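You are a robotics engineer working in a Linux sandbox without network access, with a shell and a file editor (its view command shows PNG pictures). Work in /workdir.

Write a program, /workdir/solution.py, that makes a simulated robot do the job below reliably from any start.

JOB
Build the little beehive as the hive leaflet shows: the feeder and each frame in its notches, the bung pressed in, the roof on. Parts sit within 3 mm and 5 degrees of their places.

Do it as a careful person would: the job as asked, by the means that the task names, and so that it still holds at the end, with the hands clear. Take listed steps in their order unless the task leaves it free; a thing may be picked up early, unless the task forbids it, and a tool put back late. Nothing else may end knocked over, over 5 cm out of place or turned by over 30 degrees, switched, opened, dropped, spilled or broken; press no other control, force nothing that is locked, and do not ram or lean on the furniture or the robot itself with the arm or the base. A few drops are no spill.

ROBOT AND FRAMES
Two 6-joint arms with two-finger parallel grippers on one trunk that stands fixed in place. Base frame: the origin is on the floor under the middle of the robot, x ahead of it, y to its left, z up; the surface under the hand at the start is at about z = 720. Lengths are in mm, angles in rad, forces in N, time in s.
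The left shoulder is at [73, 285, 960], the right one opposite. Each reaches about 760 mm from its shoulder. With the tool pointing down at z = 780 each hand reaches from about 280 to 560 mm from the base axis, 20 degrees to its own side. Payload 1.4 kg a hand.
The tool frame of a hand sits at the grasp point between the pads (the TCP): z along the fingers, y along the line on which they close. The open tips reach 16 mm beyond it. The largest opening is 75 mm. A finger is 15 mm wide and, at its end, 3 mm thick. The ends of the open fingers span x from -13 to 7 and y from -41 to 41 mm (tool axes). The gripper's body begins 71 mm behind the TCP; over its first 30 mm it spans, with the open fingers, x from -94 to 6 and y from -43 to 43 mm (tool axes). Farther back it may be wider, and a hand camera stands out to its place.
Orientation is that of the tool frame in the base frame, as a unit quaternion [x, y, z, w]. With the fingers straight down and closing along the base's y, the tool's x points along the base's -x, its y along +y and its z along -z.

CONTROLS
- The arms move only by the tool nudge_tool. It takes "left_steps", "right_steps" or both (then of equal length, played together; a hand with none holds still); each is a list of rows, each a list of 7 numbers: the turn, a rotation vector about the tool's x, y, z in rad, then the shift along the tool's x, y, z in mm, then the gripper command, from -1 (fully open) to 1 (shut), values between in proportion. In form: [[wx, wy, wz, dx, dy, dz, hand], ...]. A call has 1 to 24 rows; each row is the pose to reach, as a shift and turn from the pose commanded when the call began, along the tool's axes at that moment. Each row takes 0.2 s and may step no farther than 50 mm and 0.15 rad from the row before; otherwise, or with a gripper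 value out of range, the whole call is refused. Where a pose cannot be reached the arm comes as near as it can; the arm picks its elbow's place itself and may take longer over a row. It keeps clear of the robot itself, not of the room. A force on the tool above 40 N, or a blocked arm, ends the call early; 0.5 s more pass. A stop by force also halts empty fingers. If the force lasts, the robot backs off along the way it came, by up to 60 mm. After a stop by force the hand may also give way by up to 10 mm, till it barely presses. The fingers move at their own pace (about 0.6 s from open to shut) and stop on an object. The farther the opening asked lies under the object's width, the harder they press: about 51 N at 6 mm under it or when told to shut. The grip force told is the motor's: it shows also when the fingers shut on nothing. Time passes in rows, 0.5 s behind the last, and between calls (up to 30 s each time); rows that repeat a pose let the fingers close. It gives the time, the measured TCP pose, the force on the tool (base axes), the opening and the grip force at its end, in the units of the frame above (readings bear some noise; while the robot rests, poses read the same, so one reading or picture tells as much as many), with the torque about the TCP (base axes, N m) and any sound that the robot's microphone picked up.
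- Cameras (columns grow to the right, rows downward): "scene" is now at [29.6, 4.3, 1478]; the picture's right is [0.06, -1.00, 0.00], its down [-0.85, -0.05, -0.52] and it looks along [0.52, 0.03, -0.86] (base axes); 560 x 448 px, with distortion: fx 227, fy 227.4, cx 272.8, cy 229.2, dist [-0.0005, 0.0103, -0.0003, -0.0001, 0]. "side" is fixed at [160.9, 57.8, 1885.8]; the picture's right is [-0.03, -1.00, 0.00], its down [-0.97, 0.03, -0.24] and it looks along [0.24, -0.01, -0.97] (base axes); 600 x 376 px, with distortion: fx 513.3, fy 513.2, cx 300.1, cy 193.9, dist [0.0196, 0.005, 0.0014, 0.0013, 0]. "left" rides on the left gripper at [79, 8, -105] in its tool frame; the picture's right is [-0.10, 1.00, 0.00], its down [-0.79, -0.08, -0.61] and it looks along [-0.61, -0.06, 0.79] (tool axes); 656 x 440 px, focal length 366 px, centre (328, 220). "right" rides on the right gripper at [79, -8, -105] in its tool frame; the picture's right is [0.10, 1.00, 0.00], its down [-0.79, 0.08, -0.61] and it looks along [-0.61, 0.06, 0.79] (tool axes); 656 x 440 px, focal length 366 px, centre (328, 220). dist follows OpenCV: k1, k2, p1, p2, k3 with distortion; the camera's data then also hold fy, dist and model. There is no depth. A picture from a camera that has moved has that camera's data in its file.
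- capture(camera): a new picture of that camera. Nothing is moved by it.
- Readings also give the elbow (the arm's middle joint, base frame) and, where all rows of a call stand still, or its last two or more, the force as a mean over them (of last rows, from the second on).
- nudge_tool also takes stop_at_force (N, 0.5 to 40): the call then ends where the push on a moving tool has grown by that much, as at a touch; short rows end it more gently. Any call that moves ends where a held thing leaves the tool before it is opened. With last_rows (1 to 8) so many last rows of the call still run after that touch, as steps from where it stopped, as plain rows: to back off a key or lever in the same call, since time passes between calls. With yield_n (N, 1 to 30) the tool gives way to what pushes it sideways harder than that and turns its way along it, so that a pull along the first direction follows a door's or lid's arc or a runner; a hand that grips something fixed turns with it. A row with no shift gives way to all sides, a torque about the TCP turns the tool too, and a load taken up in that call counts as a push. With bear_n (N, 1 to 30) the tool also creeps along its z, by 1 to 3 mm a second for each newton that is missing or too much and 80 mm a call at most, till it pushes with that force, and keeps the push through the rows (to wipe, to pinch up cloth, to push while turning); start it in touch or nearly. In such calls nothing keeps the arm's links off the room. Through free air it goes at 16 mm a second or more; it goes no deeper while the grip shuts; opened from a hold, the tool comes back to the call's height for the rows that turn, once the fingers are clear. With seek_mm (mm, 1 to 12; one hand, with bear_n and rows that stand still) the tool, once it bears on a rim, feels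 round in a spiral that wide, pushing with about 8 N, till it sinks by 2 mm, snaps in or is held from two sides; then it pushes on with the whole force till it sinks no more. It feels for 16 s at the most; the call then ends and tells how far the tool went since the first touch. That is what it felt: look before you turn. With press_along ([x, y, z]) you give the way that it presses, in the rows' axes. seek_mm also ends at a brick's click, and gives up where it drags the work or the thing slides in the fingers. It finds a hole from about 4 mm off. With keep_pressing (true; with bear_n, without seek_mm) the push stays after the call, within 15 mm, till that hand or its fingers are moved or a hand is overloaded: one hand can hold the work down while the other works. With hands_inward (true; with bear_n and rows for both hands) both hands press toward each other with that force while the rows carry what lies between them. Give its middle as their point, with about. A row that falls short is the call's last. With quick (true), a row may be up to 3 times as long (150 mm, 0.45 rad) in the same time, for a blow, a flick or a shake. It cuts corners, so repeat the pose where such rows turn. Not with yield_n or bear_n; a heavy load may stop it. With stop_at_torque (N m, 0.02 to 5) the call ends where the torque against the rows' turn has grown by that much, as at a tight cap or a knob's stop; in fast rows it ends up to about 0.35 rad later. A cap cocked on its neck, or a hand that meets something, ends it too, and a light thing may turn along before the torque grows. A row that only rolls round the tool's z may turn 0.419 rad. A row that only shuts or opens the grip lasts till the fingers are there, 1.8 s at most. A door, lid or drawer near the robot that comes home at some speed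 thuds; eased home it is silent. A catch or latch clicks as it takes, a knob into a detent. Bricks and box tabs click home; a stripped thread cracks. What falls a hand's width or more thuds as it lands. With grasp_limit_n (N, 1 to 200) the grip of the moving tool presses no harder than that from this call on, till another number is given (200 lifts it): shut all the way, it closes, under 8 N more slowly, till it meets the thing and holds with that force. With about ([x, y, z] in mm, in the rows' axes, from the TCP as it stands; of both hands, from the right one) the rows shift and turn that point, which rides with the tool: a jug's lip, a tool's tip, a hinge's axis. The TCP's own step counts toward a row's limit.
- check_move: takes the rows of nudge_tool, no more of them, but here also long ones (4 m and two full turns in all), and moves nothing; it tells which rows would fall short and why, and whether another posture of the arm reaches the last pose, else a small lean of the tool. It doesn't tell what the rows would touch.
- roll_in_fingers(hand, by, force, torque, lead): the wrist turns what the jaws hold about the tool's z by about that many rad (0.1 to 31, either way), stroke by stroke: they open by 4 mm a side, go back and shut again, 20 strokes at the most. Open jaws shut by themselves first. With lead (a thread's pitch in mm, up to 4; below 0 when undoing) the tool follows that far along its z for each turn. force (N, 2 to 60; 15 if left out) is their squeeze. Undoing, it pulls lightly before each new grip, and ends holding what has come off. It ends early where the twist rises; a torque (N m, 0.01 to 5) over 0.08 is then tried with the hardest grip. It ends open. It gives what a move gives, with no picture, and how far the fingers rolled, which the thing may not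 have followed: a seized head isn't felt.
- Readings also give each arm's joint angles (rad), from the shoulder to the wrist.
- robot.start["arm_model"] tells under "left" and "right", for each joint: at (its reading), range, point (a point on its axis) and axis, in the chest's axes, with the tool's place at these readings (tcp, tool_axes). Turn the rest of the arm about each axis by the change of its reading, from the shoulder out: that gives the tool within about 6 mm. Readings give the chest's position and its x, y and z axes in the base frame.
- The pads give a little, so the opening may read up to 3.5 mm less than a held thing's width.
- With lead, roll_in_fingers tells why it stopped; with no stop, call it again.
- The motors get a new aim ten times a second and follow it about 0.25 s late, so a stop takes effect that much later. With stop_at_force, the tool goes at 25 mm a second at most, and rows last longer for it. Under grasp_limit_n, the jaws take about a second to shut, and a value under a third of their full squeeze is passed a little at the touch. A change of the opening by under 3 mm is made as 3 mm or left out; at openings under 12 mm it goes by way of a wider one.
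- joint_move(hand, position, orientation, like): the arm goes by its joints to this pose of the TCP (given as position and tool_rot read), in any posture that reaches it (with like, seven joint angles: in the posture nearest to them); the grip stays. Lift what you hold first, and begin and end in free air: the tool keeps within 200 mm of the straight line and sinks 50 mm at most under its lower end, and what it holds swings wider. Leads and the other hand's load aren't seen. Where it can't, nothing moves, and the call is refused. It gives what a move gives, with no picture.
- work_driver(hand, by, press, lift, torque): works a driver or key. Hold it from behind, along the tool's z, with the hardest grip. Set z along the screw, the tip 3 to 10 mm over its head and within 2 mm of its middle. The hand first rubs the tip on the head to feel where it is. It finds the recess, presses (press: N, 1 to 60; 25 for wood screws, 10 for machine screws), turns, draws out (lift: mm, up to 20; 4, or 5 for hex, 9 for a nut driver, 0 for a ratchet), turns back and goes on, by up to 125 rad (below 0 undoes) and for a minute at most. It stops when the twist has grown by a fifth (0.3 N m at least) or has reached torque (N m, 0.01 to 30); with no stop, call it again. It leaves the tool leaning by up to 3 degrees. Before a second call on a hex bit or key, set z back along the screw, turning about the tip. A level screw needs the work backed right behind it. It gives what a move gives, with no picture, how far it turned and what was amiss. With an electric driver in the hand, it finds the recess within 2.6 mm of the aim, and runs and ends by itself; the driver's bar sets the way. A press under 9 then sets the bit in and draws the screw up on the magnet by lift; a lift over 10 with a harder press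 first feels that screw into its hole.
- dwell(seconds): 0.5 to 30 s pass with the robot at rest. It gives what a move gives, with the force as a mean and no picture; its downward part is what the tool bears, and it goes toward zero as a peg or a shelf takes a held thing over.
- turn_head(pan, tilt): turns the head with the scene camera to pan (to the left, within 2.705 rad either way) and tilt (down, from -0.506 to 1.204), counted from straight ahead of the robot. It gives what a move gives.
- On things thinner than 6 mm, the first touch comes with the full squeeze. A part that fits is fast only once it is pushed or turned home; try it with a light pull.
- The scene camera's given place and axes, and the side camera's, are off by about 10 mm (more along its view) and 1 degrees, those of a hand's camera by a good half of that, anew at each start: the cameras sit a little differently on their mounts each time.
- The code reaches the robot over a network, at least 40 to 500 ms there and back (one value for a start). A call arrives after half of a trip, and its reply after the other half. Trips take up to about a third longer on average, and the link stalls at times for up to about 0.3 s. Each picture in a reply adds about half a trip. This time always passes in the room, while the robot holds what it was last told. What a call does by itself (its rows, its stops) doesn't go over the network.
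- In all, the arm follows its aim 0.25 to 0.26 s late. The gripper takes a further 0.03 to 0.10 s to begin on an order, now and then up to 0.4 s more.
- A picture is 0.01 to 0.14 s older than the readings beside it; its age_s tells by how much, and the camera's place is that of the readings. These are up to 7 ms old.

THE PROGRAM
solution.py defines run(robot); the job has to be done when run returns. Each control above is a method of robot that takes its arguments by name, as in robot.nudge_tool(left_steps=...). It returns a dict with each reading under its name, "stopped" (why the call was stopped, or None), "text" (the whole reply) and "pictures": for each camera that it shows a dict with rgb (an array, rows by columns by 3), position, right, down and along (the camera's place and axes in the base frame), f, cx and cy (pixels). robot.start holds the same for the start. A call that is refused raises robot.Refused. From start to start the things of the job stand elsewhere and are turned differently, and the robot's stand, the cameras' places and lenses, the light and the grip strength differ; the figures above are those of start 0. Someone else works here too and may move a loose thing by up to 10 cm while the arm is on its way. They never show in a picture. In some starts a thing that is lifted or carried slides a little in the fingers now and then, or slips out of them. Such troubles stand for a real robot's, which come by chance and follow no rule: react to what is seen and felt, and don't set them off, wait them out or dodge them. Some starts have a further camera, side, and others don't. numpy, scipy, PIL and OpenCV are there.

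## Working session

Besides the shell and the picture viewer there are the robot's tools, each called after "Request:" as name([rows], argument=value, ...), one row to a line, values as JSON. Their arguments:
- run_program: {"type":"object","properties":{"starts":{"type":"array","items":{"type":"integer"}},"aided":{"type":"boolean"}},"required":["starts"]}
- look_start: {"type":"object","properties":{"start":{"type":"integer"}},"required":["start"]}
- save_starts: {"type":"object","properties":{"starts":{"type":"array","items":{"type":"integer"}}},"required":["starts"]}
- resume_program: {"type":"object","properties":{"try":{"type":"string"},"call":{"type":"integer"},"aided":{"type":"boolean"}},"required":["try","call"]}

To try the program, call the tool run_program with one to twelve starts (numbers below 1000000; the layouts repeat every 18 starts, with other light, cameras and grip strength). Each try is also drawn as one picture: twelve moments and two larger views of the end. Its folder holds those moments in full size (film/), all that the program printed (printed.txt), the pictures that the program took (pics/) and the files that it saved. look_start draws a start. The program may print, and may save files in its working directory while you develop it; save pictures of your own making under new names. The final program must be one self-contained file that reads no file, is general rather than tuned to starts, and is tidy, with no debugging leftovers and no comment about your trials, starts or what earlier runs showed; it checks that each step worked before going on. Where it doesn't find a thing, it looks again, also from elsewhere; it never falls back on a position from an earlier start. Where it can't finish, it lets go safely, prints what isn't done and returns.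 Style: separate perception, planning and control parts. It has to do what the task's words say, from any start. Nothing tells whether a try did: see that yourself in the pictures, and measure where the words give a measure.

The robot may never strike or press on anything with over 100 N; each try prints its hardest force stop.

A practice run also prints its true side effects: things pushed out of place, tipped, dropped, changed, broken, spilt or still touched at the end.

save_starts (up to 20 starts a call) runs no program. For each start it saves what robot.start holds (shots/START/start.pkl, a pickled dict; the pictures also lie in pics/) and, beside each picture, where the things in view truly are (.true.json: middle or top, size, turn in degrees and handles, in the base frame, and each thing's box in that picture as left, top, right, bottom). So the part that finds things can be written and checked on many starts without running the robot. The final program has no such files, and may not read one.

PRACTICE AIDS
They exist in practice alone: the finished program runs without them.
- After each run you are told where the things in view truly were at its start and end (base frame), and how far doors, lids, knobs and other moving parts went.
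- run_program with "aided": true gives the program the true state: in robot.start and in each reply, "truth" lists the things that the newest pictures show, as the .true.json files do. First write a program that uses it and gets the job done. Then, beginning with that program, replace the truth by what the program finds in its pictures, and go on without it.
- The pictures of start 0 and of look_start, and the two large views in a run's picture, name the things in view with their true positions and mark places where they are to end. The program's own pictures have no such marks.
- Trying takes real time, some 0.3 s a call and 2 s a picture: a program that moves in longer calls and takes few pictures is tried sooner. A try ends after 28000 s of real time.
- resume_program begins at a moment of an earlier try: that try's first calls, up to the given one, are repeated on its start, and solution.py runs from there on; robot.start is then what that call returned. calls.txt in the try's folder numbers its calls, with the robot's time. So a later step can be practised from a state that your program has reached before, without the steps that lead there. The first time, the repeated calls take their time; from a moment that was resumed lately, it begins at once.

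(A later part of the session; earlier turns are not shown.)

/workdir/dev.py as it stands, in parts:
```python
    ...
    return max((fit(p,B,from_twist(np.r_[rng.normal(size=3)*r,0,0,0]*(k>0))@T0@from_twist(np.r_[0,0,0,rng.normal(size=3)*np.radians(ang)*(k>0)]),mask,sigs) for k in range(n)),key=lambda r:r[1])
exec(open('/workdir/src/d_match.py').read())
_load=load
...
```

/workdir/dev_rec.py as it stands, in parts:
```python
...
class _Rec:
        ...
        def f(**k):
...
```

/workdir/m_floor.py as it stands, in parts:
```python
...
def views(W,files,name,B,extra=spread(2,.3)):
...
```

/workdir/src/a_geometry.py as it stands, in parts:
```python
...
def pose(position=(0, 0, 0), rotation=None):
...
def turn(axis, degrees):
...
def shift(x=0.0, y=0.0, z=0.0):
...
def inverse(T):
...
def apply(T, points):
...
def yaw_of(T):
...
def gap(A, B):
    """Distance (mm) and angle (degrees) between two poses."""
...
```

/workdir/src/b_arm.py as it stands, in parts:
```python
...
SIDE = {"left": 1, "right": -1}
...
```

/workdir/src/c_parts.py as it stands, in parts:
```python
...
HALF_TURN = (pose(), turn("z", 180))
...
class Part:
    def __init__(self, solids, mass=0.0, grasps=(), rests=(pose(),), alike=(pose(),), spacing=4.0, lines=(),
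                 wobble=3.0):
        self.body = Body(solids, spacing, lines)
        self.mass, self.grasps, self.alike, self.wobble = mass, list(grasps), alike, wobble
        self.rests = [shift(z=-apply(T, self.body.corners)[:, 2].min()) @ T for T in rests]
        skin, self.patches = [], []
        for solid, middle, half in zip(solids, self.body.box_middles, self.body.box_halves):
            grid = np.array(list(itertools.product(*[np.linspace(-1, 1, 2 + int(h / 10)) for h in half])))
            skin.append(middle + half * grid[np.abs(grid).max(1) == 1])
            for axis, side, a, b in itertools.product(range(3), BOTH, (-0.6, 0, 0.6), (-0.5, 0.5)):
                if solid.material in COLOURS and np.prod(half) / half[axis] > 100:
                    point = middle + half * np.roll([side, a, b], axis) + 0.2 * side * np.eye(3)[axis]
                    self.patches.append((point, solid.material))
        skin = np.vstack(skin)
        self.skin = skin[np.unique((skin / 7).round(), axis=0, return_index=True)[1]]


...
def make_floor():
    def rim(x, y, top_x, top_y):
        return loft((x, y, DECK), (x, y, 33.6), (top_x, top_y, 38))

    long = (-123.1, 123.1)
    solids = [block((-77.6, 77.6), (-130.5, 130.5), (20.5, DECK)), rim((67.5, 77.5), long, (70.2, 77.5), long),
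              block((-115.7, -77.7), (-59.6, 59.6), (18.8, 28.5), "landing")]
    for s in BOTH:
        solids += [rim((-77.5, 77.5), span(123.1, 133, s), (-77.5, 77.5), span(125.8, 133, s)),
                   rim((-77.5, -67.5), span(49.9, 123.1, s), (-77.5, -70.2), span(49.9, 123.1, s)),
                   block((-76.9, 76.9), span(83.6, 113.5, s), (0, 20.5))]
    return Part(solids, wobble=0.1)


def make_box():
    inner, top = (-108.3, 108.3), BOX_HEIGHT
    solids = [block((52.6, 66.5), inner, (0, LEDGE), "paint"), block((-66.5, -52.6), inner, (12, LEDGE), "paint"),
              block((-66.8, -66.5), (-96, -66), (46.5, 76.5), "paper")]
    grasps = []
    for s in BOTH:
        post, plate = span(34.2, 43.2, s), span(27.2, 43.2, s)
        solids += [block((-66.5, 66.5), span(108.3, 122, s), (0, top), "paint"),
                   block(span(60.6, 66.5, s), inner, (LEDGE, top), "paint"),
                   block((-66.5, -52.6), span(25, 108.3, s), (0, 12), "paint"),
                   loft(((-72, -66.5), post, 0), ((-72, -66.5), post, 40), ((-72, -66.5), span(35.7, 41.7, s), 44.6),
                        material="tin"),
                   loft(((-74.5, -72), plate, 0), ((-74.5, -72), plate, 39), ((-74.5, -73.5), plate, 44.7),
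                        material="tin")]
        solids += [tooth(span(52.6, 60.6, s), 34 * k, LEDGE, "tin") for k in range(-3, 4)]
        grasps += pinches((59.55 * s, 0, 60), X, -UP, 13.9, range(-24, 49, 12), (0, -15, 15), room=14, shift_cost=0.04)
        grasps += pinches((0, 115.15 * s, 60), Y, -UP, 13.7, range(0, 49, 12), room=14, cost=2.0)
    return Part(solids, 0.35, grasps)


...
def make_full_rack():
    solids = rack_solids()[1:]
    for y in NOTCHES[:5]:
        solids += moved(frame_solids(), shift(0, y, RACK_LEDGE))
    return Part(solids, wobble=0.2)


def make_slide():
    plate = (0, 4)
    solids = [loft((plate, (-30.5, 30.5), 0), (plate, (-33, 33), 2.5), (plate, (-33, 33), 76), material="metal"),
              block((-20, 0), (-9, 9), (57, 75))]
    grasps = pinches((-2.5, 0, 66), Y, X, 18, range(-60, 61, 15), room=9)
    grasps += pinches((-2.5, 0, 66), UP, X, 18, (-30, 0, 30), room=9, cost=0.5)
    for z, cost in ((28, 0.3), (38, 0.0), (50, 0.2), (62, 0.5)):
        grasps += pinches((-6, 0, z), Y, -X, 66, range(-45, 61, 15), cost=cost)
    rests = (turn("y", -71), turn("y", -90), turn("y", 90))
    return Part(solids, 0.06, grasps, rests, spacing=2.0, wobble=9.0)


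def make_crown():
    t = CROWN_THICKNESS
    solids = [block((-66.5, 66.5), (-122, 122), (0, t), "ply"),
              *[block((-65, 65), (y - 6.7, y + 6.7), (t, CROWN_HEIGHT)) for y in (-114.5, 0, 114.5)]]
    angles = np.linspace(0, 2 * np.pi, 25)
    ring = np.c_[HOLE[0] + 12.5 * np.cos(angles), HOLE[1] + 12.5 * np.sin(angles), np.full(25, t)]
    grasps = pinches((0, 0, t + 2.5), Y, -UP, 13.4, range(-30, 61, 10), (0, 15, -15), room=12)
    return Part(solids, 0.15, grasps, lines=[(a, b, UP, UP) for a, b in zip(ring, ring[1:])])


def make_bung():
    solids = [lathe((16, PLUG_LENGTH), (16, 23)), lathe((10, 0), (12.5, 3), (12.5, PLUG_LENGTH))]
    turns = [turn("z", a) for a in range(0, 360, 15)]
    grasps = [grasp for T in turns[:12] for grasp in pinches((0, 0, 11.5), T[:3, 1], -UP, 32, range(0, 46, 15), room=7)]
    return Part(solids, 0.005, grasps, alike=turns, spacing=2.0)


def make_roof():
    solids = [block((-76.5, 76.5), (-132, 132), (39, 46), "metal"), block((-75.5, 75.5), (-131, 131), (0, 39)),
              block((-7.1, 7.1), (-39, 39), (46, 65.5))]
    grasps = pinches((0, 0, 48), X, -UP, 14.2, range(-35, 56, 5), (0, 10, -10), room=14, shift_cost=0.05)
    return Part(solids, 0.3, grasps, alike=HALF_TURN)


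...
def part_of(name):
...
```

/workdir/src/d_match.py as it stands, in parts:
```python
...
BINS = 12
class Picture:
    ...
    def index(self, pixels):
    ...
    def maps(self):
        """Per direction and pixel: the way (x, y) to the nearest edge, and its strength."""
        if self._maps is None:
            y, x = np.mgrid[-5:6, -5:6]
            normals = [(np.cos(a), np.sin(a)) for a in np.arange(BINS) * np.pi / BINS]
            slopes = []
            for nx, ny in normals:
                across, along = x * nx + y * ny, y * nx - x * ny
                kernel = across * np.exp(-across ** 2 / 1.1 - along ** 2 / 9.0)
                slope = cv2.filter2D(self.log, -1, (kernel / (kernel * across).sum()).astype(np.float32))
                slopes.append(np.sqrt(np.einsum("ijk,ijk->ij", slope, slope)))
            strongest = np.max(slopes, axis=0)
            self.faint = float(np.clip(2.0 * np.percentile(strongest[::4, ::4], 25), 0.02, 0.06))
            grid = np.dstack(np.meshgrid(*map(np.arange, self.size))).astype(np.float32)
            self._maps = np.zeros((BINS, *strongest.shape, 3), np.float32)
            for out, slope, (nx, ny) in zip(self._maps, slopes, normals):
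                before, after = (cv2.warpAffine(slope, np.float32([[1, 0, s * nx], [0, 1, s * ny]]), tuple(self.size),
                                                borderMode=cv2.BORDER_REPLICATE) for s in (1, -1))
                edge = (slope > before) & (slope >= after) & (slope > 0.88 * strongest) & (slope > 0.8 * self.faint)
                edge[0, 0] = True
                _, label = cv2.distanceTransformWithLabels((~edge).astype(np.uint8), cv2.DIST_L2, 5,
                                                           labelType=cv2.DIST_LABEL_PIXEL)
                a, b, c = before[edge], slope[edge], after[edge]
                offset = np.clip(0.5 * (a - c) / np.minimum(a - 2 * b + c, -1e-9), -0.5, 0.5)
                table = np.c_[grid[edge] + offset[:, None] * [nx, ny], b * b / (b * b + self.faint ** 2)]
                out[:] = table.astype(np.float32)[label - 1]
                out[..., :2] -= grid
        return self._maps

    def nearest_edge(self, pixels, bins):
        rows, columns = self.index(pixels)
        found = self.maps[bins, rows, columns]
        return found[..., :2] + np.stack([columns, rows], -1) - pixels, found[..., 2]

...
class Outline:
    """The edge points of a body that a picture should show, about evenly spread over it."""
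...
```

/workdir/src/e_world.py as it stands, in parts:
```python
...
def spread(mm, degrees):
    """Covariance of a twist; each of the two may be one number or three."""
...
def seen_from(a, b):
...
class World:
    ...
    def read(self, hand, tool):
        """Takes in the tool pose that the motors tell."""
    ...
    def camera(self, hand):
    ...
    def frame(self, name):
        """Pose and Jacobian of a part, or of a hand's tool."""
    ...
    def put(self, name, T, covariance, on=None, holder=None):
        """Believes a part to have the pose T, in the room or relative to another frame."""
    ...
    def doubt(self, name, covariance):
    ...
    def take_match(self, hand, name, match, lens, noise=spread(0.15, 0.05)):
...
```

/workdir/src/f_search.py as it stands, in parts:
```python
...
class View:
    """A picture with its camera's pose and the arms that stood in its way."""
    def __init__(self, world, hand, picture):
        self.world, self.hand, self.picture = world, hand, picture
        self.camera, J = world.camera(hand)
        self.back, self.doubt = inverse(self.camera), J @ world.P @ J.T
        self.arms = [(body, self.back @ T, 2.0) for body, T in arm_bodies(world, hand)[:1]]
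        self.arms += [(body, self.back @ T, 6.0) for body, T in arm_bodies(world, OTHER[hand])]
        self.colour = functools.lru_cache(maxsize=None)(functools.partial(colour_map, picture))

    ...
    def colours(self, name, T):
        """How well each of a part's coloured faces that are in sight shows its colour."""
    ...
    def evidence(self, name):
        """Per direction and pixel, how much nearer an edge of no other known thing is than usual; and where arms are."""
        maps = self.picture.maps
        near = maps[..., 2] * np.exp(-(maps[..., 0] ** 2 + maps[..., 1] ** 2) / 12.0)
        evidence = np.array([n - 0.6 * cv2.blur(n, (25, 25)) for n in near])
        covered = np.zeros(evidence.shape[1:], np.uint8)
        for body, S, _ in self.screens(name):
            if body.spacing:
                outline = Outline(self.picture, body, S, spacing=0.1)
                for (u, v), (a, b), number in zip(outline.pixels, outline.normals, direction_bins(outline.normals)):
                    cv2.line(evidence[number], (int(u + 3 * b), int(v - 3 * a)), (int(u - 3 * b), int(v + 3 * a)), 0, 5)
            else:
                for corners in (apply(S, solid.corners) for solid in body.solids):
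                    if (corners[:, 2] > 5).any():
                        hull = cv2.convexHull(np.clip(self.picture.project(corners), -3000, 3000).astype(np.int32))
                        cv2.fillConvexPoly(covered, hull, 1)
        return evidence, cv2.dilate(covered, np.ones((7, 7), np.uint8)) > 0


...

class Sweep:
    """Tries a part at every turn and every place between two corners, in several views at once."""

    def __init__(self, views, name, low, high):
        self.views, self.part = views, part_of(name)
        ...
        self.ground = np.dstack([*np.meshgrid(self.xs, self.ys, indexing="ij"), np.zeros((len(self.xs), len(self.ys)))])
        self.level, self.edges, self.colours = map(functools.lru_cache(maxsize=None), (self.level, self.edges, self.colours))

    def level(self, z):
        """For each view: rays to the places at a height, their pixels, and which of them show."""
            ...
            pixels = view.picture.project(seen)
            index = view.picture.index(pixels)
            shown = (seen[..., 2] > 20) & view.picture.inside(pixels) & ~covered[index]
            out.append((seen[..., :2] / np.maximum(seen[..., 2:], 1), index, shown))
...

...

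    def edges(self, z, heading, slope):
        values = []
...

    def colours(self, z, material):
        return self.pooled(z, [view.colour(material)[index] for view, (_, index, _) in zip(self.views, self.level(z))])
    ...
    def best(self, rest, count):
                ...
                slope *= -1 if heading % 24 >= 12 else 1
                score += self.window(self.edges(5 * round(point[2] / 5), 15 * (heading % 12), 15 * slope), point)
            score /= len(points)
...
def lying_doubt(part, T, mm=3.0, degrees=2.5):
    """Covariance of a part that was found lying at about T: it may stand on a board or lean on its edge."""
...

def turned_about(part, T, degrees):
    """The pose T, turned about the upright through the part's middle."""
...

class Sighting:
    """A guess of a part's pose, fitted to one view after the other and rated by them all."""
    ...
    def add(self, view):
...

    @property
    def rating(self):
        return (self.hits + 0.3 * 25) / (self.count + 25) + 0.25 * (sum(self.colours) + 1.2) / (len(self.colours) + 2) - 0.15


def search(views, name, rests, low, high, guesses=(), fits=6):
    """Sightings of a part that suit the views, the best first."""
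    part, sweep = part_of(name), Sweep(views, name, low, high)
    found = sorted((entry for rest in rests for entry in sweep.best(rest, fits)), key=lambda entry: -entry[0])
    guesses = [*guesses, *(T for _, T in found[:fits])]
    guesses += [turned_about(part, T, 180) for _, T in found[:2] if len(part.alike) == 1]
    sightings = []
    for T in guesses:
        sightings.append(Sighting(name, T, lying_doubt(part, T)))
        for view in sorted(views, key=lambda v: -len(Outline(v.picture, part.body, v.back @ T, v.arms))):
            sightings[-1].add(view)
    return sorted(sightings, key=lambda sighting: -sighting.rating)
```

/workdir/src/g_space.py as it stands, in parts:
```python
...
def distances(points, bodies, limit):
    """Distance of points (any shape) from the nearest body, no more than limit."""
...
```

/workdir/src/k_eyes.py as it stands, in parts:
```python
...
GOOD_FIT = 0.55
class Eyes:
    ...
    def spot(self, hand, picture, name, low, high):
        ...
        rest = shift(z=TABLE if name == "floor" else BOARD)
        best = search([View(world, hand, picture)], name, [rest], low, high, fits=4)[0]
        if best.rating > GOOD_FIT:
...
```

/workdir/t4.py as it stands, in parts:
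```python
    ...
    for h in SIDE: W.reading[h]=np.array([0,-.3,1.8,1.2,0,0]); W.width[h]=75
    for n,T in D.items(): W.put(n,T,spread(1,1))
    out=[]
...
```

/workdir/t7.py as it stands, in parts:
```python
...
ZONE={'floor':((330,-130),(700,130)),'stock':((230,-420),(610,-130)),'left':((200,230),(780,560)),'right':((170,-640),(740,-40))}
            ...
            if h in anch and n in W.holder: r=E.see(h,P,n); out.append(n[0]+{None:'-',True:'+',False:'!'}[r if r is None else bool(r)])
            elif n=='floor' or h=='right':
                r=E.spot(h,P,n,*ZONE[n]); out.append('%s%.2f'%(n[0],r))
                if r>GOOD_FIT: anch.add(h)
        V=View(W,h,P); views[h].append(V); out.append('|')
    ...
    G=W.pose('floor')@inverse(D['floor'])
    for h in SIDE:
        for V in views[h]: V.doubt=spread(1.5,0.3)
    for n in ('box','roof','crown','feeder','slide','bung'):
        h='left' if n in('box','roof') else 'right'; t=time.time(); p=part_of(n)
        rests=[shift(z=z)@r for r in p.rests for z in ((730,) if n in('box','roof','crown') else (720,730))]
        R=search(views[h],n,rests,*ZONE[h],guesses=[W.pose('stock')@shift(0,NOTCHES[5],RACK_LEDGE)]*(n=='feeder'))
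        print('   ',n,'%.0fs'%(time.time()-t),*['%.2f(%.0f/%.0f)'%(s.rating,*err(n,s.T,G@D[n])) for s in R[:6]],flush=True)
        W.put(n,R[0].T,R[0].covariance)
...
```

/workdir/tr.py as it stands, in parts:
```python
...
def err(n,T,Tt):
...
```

View /workdir/v/a.png

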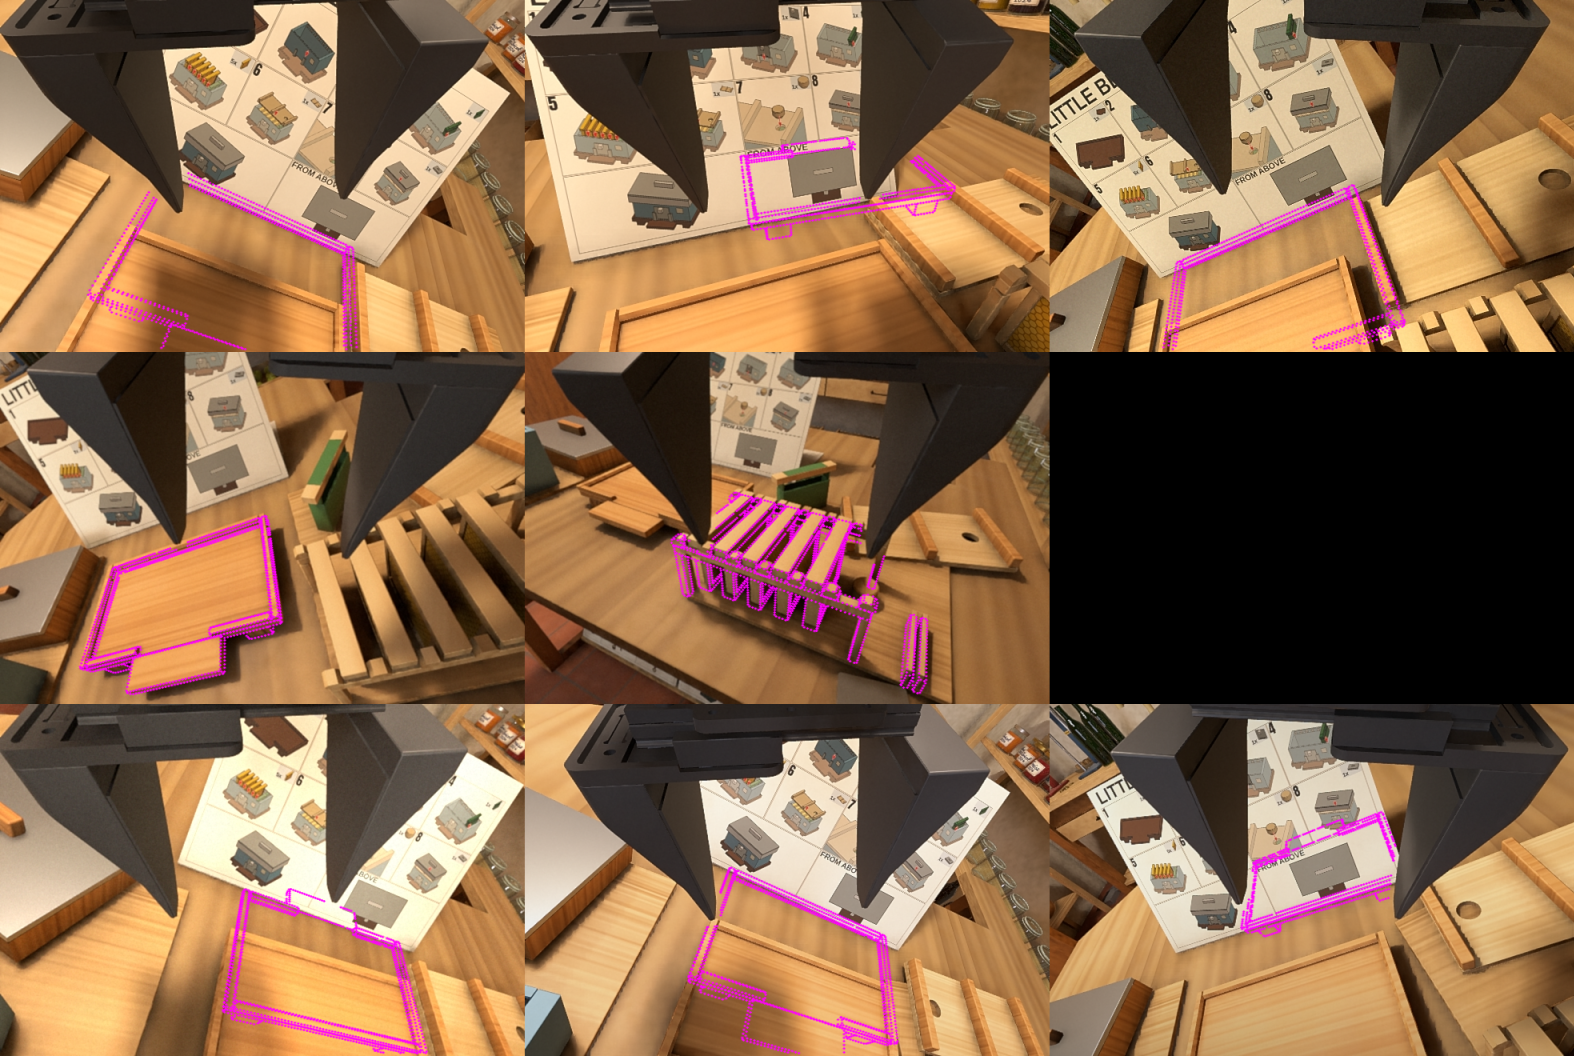

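```bash
cd /workdir; python - <<'E'
s=open('/workdir/src/f_search.py').read()
s=s.replace('''        self.camera, J = world.camera(hand)
        self.back, self.doubt = inverse(self.camera), J @ world.P @ J.T
''','''        self.camera, J = world.camera(hand)
        if "floor" in world.holder:
            J = seen_from(world.frame("floor"), (self.camera, J))[1]
        self.back, self.doubt = inverse(self.camera), J @ world.P @ J.T + spread(1.0, 0.15)
''')
a=s.index('    @property\n    def rating'); b=s.index('def search(')
s=s[:a]+'''    @property
    def rating(self):
        """How well the part fits, from 0 to about 1."""
        return (self.hits + 0.3 * 25) / (self.count + 25) + 0.25 * (sum(self.colours) + 1.2) / (len(self.colours) + 2) - 0.15

    @property
    def weight(self):
        """How much speaks for the guess, all told."""
        return (self.rating - 0.45) * (self.count + 25)

    def differs(self, other):
        part = part_of(self.name)
        apart = np.linalg.norm(apply(self.T, part.body.middle) - apply(other.T, part.body.middle))
        return apart > 20 or min(gap(self.T, other.T @ T)[1] for T in part.alike) > 30


'''+s[b:]
s=s.replace("key=lambda sighting: -sighting.rating)","key=lambda sighting: -sighting.weight)")
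s=s.replace('''    guesses += [turned_about(part, T, 180) for _, T in found[:2] if len(part.alike) == 1]
    sightings = []
    for T in guesses:
        sightings.append(Sighting(name, T, lying_doubt(part, T)))
        for view in sorted(views, key=lambda v: -len(Outline(v.picture, part.body, v.back @ T, v.arms))):
            sightings[-1].add(view)
''','''
    def sight(T):
        sighting = Sighting(name, T, lying_doubt(part, T))
        for view in sorted(views, key=lambda v: -len(Outline(v.picture, part.body, v.back @ T, v.arms))):
            sighting.add(view)
        return sighting

    sightings = [sight(T) for T in guesses]
    best = max(sightings, key=lambda sighting: sighting.weight)
    sightings += [sight(best.T @ T) for T in part.lookalikes]
''')
a=s.index('def turned_about'); b=s.index('class Sighting')
s=s[:a]+s[b:]
open('/workdir/src/f_search.py','w').write(s)
s=open('/workdir/src/c_parts.py').read()
s=s.replace("wobble=3.0):","wobble=3.0, lookalikes=()):").replace("        self.rests = [","        self.lookalikes = lookalikes\n        self.rests = [")
s=s.replace("return Part(solids, wobble=0.1)","return Part(solids, wobble=0.1, lookalikes=HALF_TURN[1:])")
s=s.replace("return Part(solids, 0.35, grasps)","return Part(solids, 0.35, grasps, lookalikes=HALF_TURN[1:])")
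s=s.replace("return Part(solids, wobble=0.2)","return Part(solids, wobble=0.2, lookalikes=[shift(0, 34) @ turn(\"z\", 180)])")
s=s.replace("    return Part(solids, 0.06, grasps, rests, spacing=2.0, wobble=9.0)","    turned = [shift(2, 0, 38) @ T @ shift(-2, 0, -38) for T in (turn(\"x\", 180), turn(\"y\", 180), turn(\"z\", 180))]\n    return Part(solids, 0.06, grasps, rests, spacing=2.0, wobble=9.0, lookalikes=turned)")
s=s.replace("zip(ring, ring[1:])])","zip(ring, ring[1:])], lookalikes=HALF_TURN[1:])")
open('/workdir/src/c_parts.py','w').write(s)
s=open('/workdir/src/k_eyes.py').read()
a=s.index('        best = search(')
s=s[:a]+'''        sightings = search([View(world, hand, picture)], name, [rest], low, high, fits=4)
        if name in world.holder:
            sightings = [s for s in sightings if gap(s.T, world.pose(name))[1] < 15]
        if not sightings or sightings[0].rating < 0.62:
            return False
        best = sightings[0]
        if name not in world.holder:
            world.put(name, shift(*best.T[:2, 3]) @ turn("z", yaw_of(best.T)) @ rest, spread((60, 60, 0.3), (0.1, 0.1, 10)))
        world.take_match(hand, name, best.match, picture.lens)
        return True
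'''
open('/workdir/src/k_eyes.py','w').write(s)
s=open('/workdir/t7.py').read()
s=s.replace("out.append('%s%.2f'%(n[0],r))","out.append('%s%d'%(n[0].upper(),r))").replace("if r>GOOD_FIT:","if r:").replace("elif n=='floor' or h=='right':","elif n=='floor' or k>5:")
s=s.replace("    for h in SIDE:\n        for V in views[h]: V.doubt=spread(1.5,0.3)\n","")
s=s.replace("    G=","    if 'stock' not in W.holder or err('floor',W.pose('floor'),D['floor'])[0]>30: continue\n    G=")
s=s.replace("for n in ('box','roof','crown','feeder'","for n in ('box','roof','stock','crown','feeder'").replace("if n in('box','roof','crown')","if n in('box','roof','crown','stock')").replace("search(views[h],n,rests,*ZONE[h]","search([V for V in views[h] if np.trace(V.doubt[3:,3:])<1e-3],n,rests,*ZONE.get(n,ZONE[h])")
s=s.replace("'%.2f(%.0f/%.0f)'%(s.rating,","'%.2f:%.0f(%.0f/%.0f)'%(s.rating,s.weight,").replace("for s in R[:6]","for s in R[:1]+[s for s in R if s.differs(R[0])][:3]")
open('/workdir/t7.py','w').write(s)
E
export OMP_NUM_THREADS=1 OPENBLAS_NUM_THREADS=1; python t7.py 20 21 24 26 > v/o1.txt 2>&1 & python t7.py 29 30 33 35 > v/o2.txt 2>&1; wait; cat v/o1.txt v/o2.txt
```

```text
20 f1 F1 | f1 f+ | f+ | f+ | f1 F1 | f1 f+ S1 | f+ s+ | f+ s+ | f+ s+ | 7s floor 4/0.2 stock 5/0.2
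    box 3s 0.93:783(3/1) 0.91:686(11/180) 0.91:686(11/180) 0.61:294(35/0)
    roof 2s 0.87:216(6/1) 0.43:-8(36/1) 0.43:-10(45/2) 0.38:-46(134/84)
    stock 6s 0.76:1407(1/0) 0.72:1176(94/180) 0.71:1176(94/180) 0.66:987(60/180)
    crown 3s 0.71:253(1/1) 0.69:245(2/180) 0.56:85(116/180) 0.52:74(114/1)
    feeder 5s 0.78:177(1/1) 0.60:75(30/2) 0.39:-22(98/85) 0.28:-88(141/11)
    slide 7s 0.86:85(4/1) 0.86:83(5/180) 0.85:80(3/180) 0.80:75(1/180)
    bung 1s 0.78:52(1/3) 0.52:5(422/5) 0.50:4(567/3) 0.44:-0(429/3)
21 f1 F0 | f1 F0 | F1 | f+ | f1 F0 | f1 F0 S1 | f+ s+ | f+ s+ | f- s- | 10s floor 6/0.7 stock 4/0.2
    box 1s 0.26:-89(490/18) 0.26:-101(483/162) 0.26:-112(476/161) 0.21:-136(424/74)
    roof 1s 0.79:109(10/3) 0.61:54(30/2) 0.52:24(49/3) 0.38:-25(159/3)
    stock 3s 0.80:642(1/1) 0.79:618(59/179) 0.75:557(34/1) 0.75:523(93/179)
    crown 2s 0.79:304(2/1) 0.76:273(1/179) 0.63:117(121/179) 0.53:74(113/179)
    feeder 3s 0.78:102(2/1) 0.44:-1(72/90) 0.39:-15(49/92) 0.32:-29(421/6)
    slide 5s 0.91:96(3/1) 0.89:93(2/180) 0.88:92(3/180) 0.72:64(20/180)
    bung 0s 0.56:14(227/2) 0.63:12(5/3) 0.62:11(3/2) 0.53:10(241/3)
24 f1 F1 | f1 f+ | f+ | f+ | f1 F0 | f1 F0 S1 | f+ s! | f+ s! | f+ s+ | 9s floor 3/0.5 stock 8/0.4
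    box 3s 0.93:675(5/1) 0.90:596(11/179) 0.69:288(12/179) 0.55:158(41/1)
    roof 2s 0.85:176(11/1) 0.50:27(34/2) 0.48:11(37/1) 0.46:2(51/1)
    stock 4s 0.63:498(10/1) 0.64:468(99/179) 0.58:314(100/180) 0.50:159(29/1)
    crown 2s 0.68:194(7/3) 0.65:168(7/180) 0.58:89(120/2) 0.53:60(111/180)
    feeder 4s 0.66:50(11/3) 0.46:3(40/92) 0.45:0(62/89) 0.45:-1(58/91)
    slide 5s 0.61:44(23/173) 0.64:43(10/89) 0.64:42(9/92) 0.58:34(28/172)
    bung 0s 0.52:9(12/4) 0.44:-1(335/4) 0.43:-1(337/2) 0.37:-3(305/1)
26 f1 F1 | f1 f+ | f+ | f+ | f1 F1 | f1 f+ S1 | f+ s+ | f+ s+ | f+ s+ | 7s floor 10/0.9 stock 12/0.9
    box 2s 0.93:454(3/1) 0.94:437(11/179) 0.67:157(41/179) 0.46:8(38/178)
    roof 2s 0.82:256(3/4) 0.66:142(23/4) 0.46:7(124/1) 0.36:-59(106/9)
    stock 5s 0.86:1952(1/0) 0.83:1788(60/180) 0.80:1606(94/180) 0.80:1604(94/180)
    crown 2s 0.79:283(2/0) 0.75:253(2/180) 0.52:69(71/91) 0.53:44(419/172)
    feeder 5s 0.87:233(1/0) 0.62:94(23/0) 0.44:-1(375/27) 0.42:-4(356/27)
29 f1 F0 | f1 F1 | f+ | f+ | f1 F1 | f1 f+ S1 | f+ s+ | f+ s+ | f+ s- | 9s floor 8/1.5 stock 5/1.6
    box 2s 0.89:434(7/0) 0.89:409(14/180) 0.78:255(41/180) 0.36:-82(31/34)
    roof 2s 0.81:307(8/3) 0.54:77(31/6) 0.49:34(57/6) 0.48:25(46/6)
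    stock 5s 0.80:1140(2/0) 0.71:912(95/180) 0.71:910(95/180) 0.69:812(61/180)
    crown 3s 0.75:392(2/0) 0.73:368(2/180) 0.63:215(33/1) 0.58:156(113/179)
    feeder 5s 0.73:98(3/1) 0.40:-27(379/45) 0.34:-43(461/98) 0.35:-44(446/98)
    slide 7s 0.77:73(4/179) 0.78:73(5/3) 0.67:59(17/177) 0.71:55(8/7)
    bung 1s 0.59:9(4/3) 0.42:-2(21/7) 0.40:-6(614/2) 0.32:-15(598/0)
30 f1 F1 | f1 f+ | f+ | f+ | f1 F1 | f1 f+ S1 | f+ s+ | f+ s+ | f- s- | 6s floor 5/0.7 stock 5/0.8
    box 2s 0.93:327(2/1) 0.91:322(8/179) 0.75:238(35/179) 0.79:202(33/1)
    roof 2s 0.91:265(2/1) 0.65:121(37/1) 0.54:59(43/1) 0.58:54(61/1)
    stock 4s 0.84:941(1/0) 0.78:840(60/180) 0.76:764(94/180) 0.76:764(94/180)
    crown 3s 0.71:409(3/0) 0.70:386(2/180) 0.61:181(116/1) 0.54:145(115/180)
    feeder 5s 0.77:110(3/1) 0.46:2(25/5) 0.41:-6(47/120) 0.32:-23(35/113)
    slide 8s 0.91:184(4/1) 0.90:159(7/179) 0.76:144(23/180) 0.74:138(20/180)
    bung 1s 0.69:15(3/1) 0.54:7(205/3) 0.49:3(549/2) 0.47:2(193/3)
33 f1 F0 | f1 F1 | f+ | f+ | f1 F0 | f1 F1 S1 | f+ s+ | f+ s+ | f+ s- | 9s floor 3/0.6 stock 6/0.8
    box 2s 0.93:511(3/1) 0.92:466(7/179) 0.72:264(33/2) 0.37:-69(48/3)
    roof 1s 0.81:239(7/4) 0.59:80(19/3) 0.59:78(36/3) 0.52:50(59/4)
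    stock 4s 0.89:1332(3/0) 0.78:1050(94/180) 0.78:1049(94/180) 0.73:930(60/180)
    crown 2s 0.78:355(2/1) 0.74:321(2/179) 0.60:160(117/179) 0.57:152(21/180)
    feeder 4s 0.82:128(11/162) 0.55:33(49/92) 0.53:25(52/92) 0.49:13(75/94)
    slide 6s 0.71:50(436/178) 0.67:48(437/19) 0.65:48(442/166) 0.74:36(4/0)
    bung 1s 0.68:21(12/3) 0.53:6(224/4) 0.45:-0(195/3) 0.44:-1(150/2)
35 f1 F1 | f1 f+ | f! | f+ | f1 F1 | f1 f+ S1 | f+ s+ | f+ s+ | f+ s+ | 7s floor 6/0.2 stock 6/0.6
    box 3s 0.82:657(5/2) 0.79:530(14/178) 0.44:-10(46/6) 0.39:-91(47/177)
    roof 2s 0.86:173(10/0) 0.51:26(408/88) 0.50:19(405/89) 0.37:-49(120/61)
    stock 5s 0.85:2108(1/0) 0.78:1687(60/180) 0.79:1672(94/180) 0.79:1672(94/180)
    crown 2s 0.76:215(2/1) 0.77:209(2/179) 0.56:134(126/90) 0.55:83(113/1)
    feeder 5s 0.84:267(2/0) 0.44:-10(40/92) 0.41:-30(28/94) 0.41:-32(33/93)
    slide 41s 0.85:89(2/1) 0.84:82(3/180) 0.81:73(15/180) 0.76:63(5/179)
    bung 1s 0.69:34(3/1) 0.51:8(179/3) 0.51:7(407/3) 0.52:5(361/2)
```

```bash
cd /workdir; free -m; cat /sys/fs/cgroup/memory.max 2>/dev/null; python - <<'E'
import cv2,numpy as np
a=cv2.imread('/workdir/v/s24.png'); cv2.imwrite('/workdir/v/a.png',a[352:])
E
```

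```text
               total        used        free      shared  buff/cache   available
Mem:            3984         312        3692          13         198        3672
Swap:              0           0           0
```

View /workdir/v/a.png

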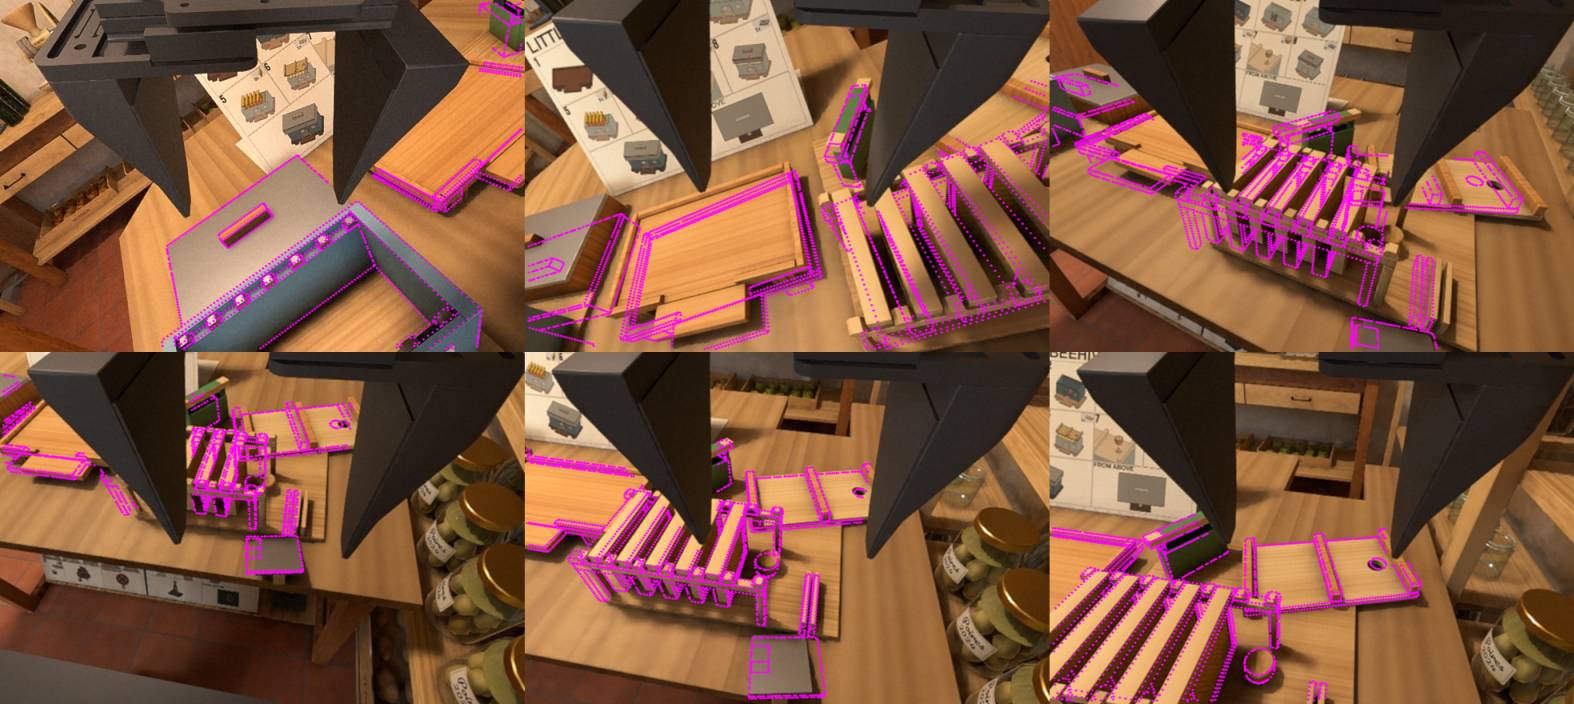

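```bash
cd /workdir; python - <<'E'
s=open('/workdir/src/d_match.py').read()
s=s.replace("self._maps = np.zeros((BINS, *strongest.shape, 3), np.float32)","self._maps = np.zeros((BINS, *strongest.shape, 3), np.float16)")
s=s.replace('''                out[:] = table.astype(np.float32)[label - 1]
                out[..., :2] -= grid
''','''                nearest = table.astype(np.float32)[label - 1]
                nearest[..., :2] -= grid
                out[:] = nearest
''')
s=s.replace("found = self.maps[bins, rows, columns]","found = self.maps[bins, rows, columns].astype(float)")
open('/workdir/src/d_match.py','w').write(s)
s=open('/workdir/src/f_search.py').read()
s=s.replace('''        maps = self.picture.maps
        near = maps[..., 2] * np.exp(-(maps[..., 0] ** 2 + maps[..., 1] ** 2) / 12.0)
''','''        near = (m[..., 2] * np.exp(-(m[..., 0] ** 2 + m[..., 1] ** 2) / 12.0) for m in map(np.float32, self.picture.maps))
''')
s=s.replace("        self.level, self.edges, self.colours = map(functools.lru_cache(maxsize=None), (self.level, self.edges, self.colours))\n","        self.kept = {}\n")
s=s.replace('''class Sweep:''','''def kept(method):
    """Keeps a method's results in its object."""
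    def wrapper(self, *arguments):
        if (method, arguments) not in self.kept:
            self.kept[method, arguments] = method(self, *arguments)
        return self.kept[method, arguments]

    return wrapper


class Sweep:''')
for m in ('level(self, z)','edges(self, z, heading, slope)','colours(self, z, material)'): s=s.replace("    def "+m,"    @kept\n    def "+m)
s=s.replace("index = view.picture.index(pixels)\n            shown","index = tuple(map(np.int16, view.picture.index(pixels)))\n            shown")
s=s.replace("5 * round(point[2] / 5), 15 * (heading % 12), 15 * slope)","5 * round(point[2] / 5), 15 * (heading % 12), 15 * slope)")
s=s.replace('''    guesses = [*guesses, *(T for _, T in found[:fits])]
''','''    guesses = [*guesses, *[T for _, T in found if not is_taken(views[0].world, name, T)][:fits]]
''')
s=s.replace('''def search(''','''def is_taken(world, name, T):
    """Whether another known part fills the room that this one would take at T."""
    body = part_of(name).body
    others = [(part_of(other).body, world.pose(other)) for other in world.holder if other != name]
    return (distances(apply(T, body.box_middles), others, 1.0) < -2).mean() > 0.4


def search(''')
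s=s.replace('''    sightings = [sight(T) for T in guesses]
    best = max(sightings, key=lambda sighting: sighting.weight)
    sightings += [sight(best.T @ T) for T in part.lookalikes]
''','''    sightings = sorted(map(sight, guesses), key=lambda sighting: -sighting.weight)
    sightings += [sight(best.T @ T) for best in sightings[:1] for T in part.lookalikes]
''')
open('/workdir/src/f_search.py','w').write(s)
s=open('/workdir/src/c_parts.py').read()
s=s.replace("32, range(0, 46, 15), room=7)","32, (0, 20, 35, 48), room=7)")
s=s.replace("range(-35, 56, 5), (0, 10, -10), room=14, shift_cost=0.05)","range(-35, 56, 5), (0, 12, -12, 22, -22), room=14, shift_cost=0.05)")
open('/workdir/src/c_parts.py','w').write(s)
E
sed -i 's/D.setdefault.*$//; s/for n,T in D.items(): W.put/D.pop("stock")\n    for n,T in D.items(): W.put/' t4.py
export OMP_NUM_THREADS=1 OPENBLAS_NUM_THREADS=1; /usr/bin/time -f %MKB python t7.py 26 > v/o1.txt 2>&1 & python t4.py 1 4 17 12 15 5 8 > v/o2.txt 2>&1; wait; cat v/o1.txt v/o2.txt
```

```text
bash: line 132: /usr/bin/time: No such file or directory
1 box:L w13 t23 c0.4 | sli:R~ w66 t82>L t75 c2.7 | fee:R t29 c0.9 | fra1:R t0>L t29 c1.8 3s | fra2:R t50 c1.5 | fra3:R t39 c1.0 | fra4:R t39 c0.9 | fra5:R t39 c0.9 | cro:R w13 t39 c1.5 | bun:R w32 t34 c1.0 | roo:NONE
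4 box:L w13 t12 c1.4 | sli:L~ w66 t52>R t75 c2.4 4s | fee:R t39 c1.1 | fra1:L t39 c1.2 | fra2:L t50 c1.5 | fra3:R t50 c1.5 | fra4:R t39 c1.3 | fra5:R t39 c0.9 | cro:R w13 t39 c1.8 | bun:R w32 t20>L w32 t48 c1.9 8s | roo:NONE
17 box:L w13 t36 c2.4 | sli:R~ w66 t82>L t75 c2.4 | fee:R t39 c1.2 | fra1:R t9>L t39 c2.1 | fra2:R t59 c2.3 | fra3:R t50 c1.5 | fra4:R t50 c1.5 | fra5:R t39 c1.2 | cro:R w13 t39>R w13 t50 c4.0 | bun:NONE | roo:NONE
12 box:L w13 t0 c0.1 | sli:NONE | fee:R t9 c0.6 | fra1:L t20 c0.7 | fra2:R t29 c0.8 | fra3:R t29 c0.7 | fra4:R t20 c0.6 | fra5:R t20 c0.6 | cro:R w13 t20 c1.2 | bun:R w32 t20 c1.0 | roo:L w14 t20 c1.4
15 box:L w13 t12 c0.1 | sli:NONE | fee:R~ w10 t90>L t39 c3.1 4s | fra1:R t39 c1.1 | fra2:R t29 c0.7 | fra3:R t29 c0.7 | fra4:R t20 c0.6 | fra5:R t20 c0.6 | cro:R w13 t20>L w13 t29 c3.4 3s | bun:R w32 t20 c1.0 | roo:L w14 t29 c1.6
5 box:L w13 t12 c0.3 | sli:R~ w66 t90>L t75 c2.3 | fee:R t20 c0.7 | fra1:R t39 c1.6 | fra2:R t39 c0.9 | fra3:R t29 c0.9 | fra4:R t29 c0.7 | fra5:R t29 c0.7 | cro:NONE | bun:R w32 t48 c1.5 | roo:L w14 t45 c1.9
8 box:L w13 t0 c1.8 | sli:R~ w66 t82>L t75 c2.7 | fee:R t39 c1.1 | fra1:R t0>L t29 c1.8 | fra2:R t59 c2.3 | fra3:R t50 c1.5 | fra4:R t39 c1.3 | fra5:R t39 c0.9 | cro:NONE | bun:R w32 t0>L w32 t48 c2.3 5s | roo:NONE 55s
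```

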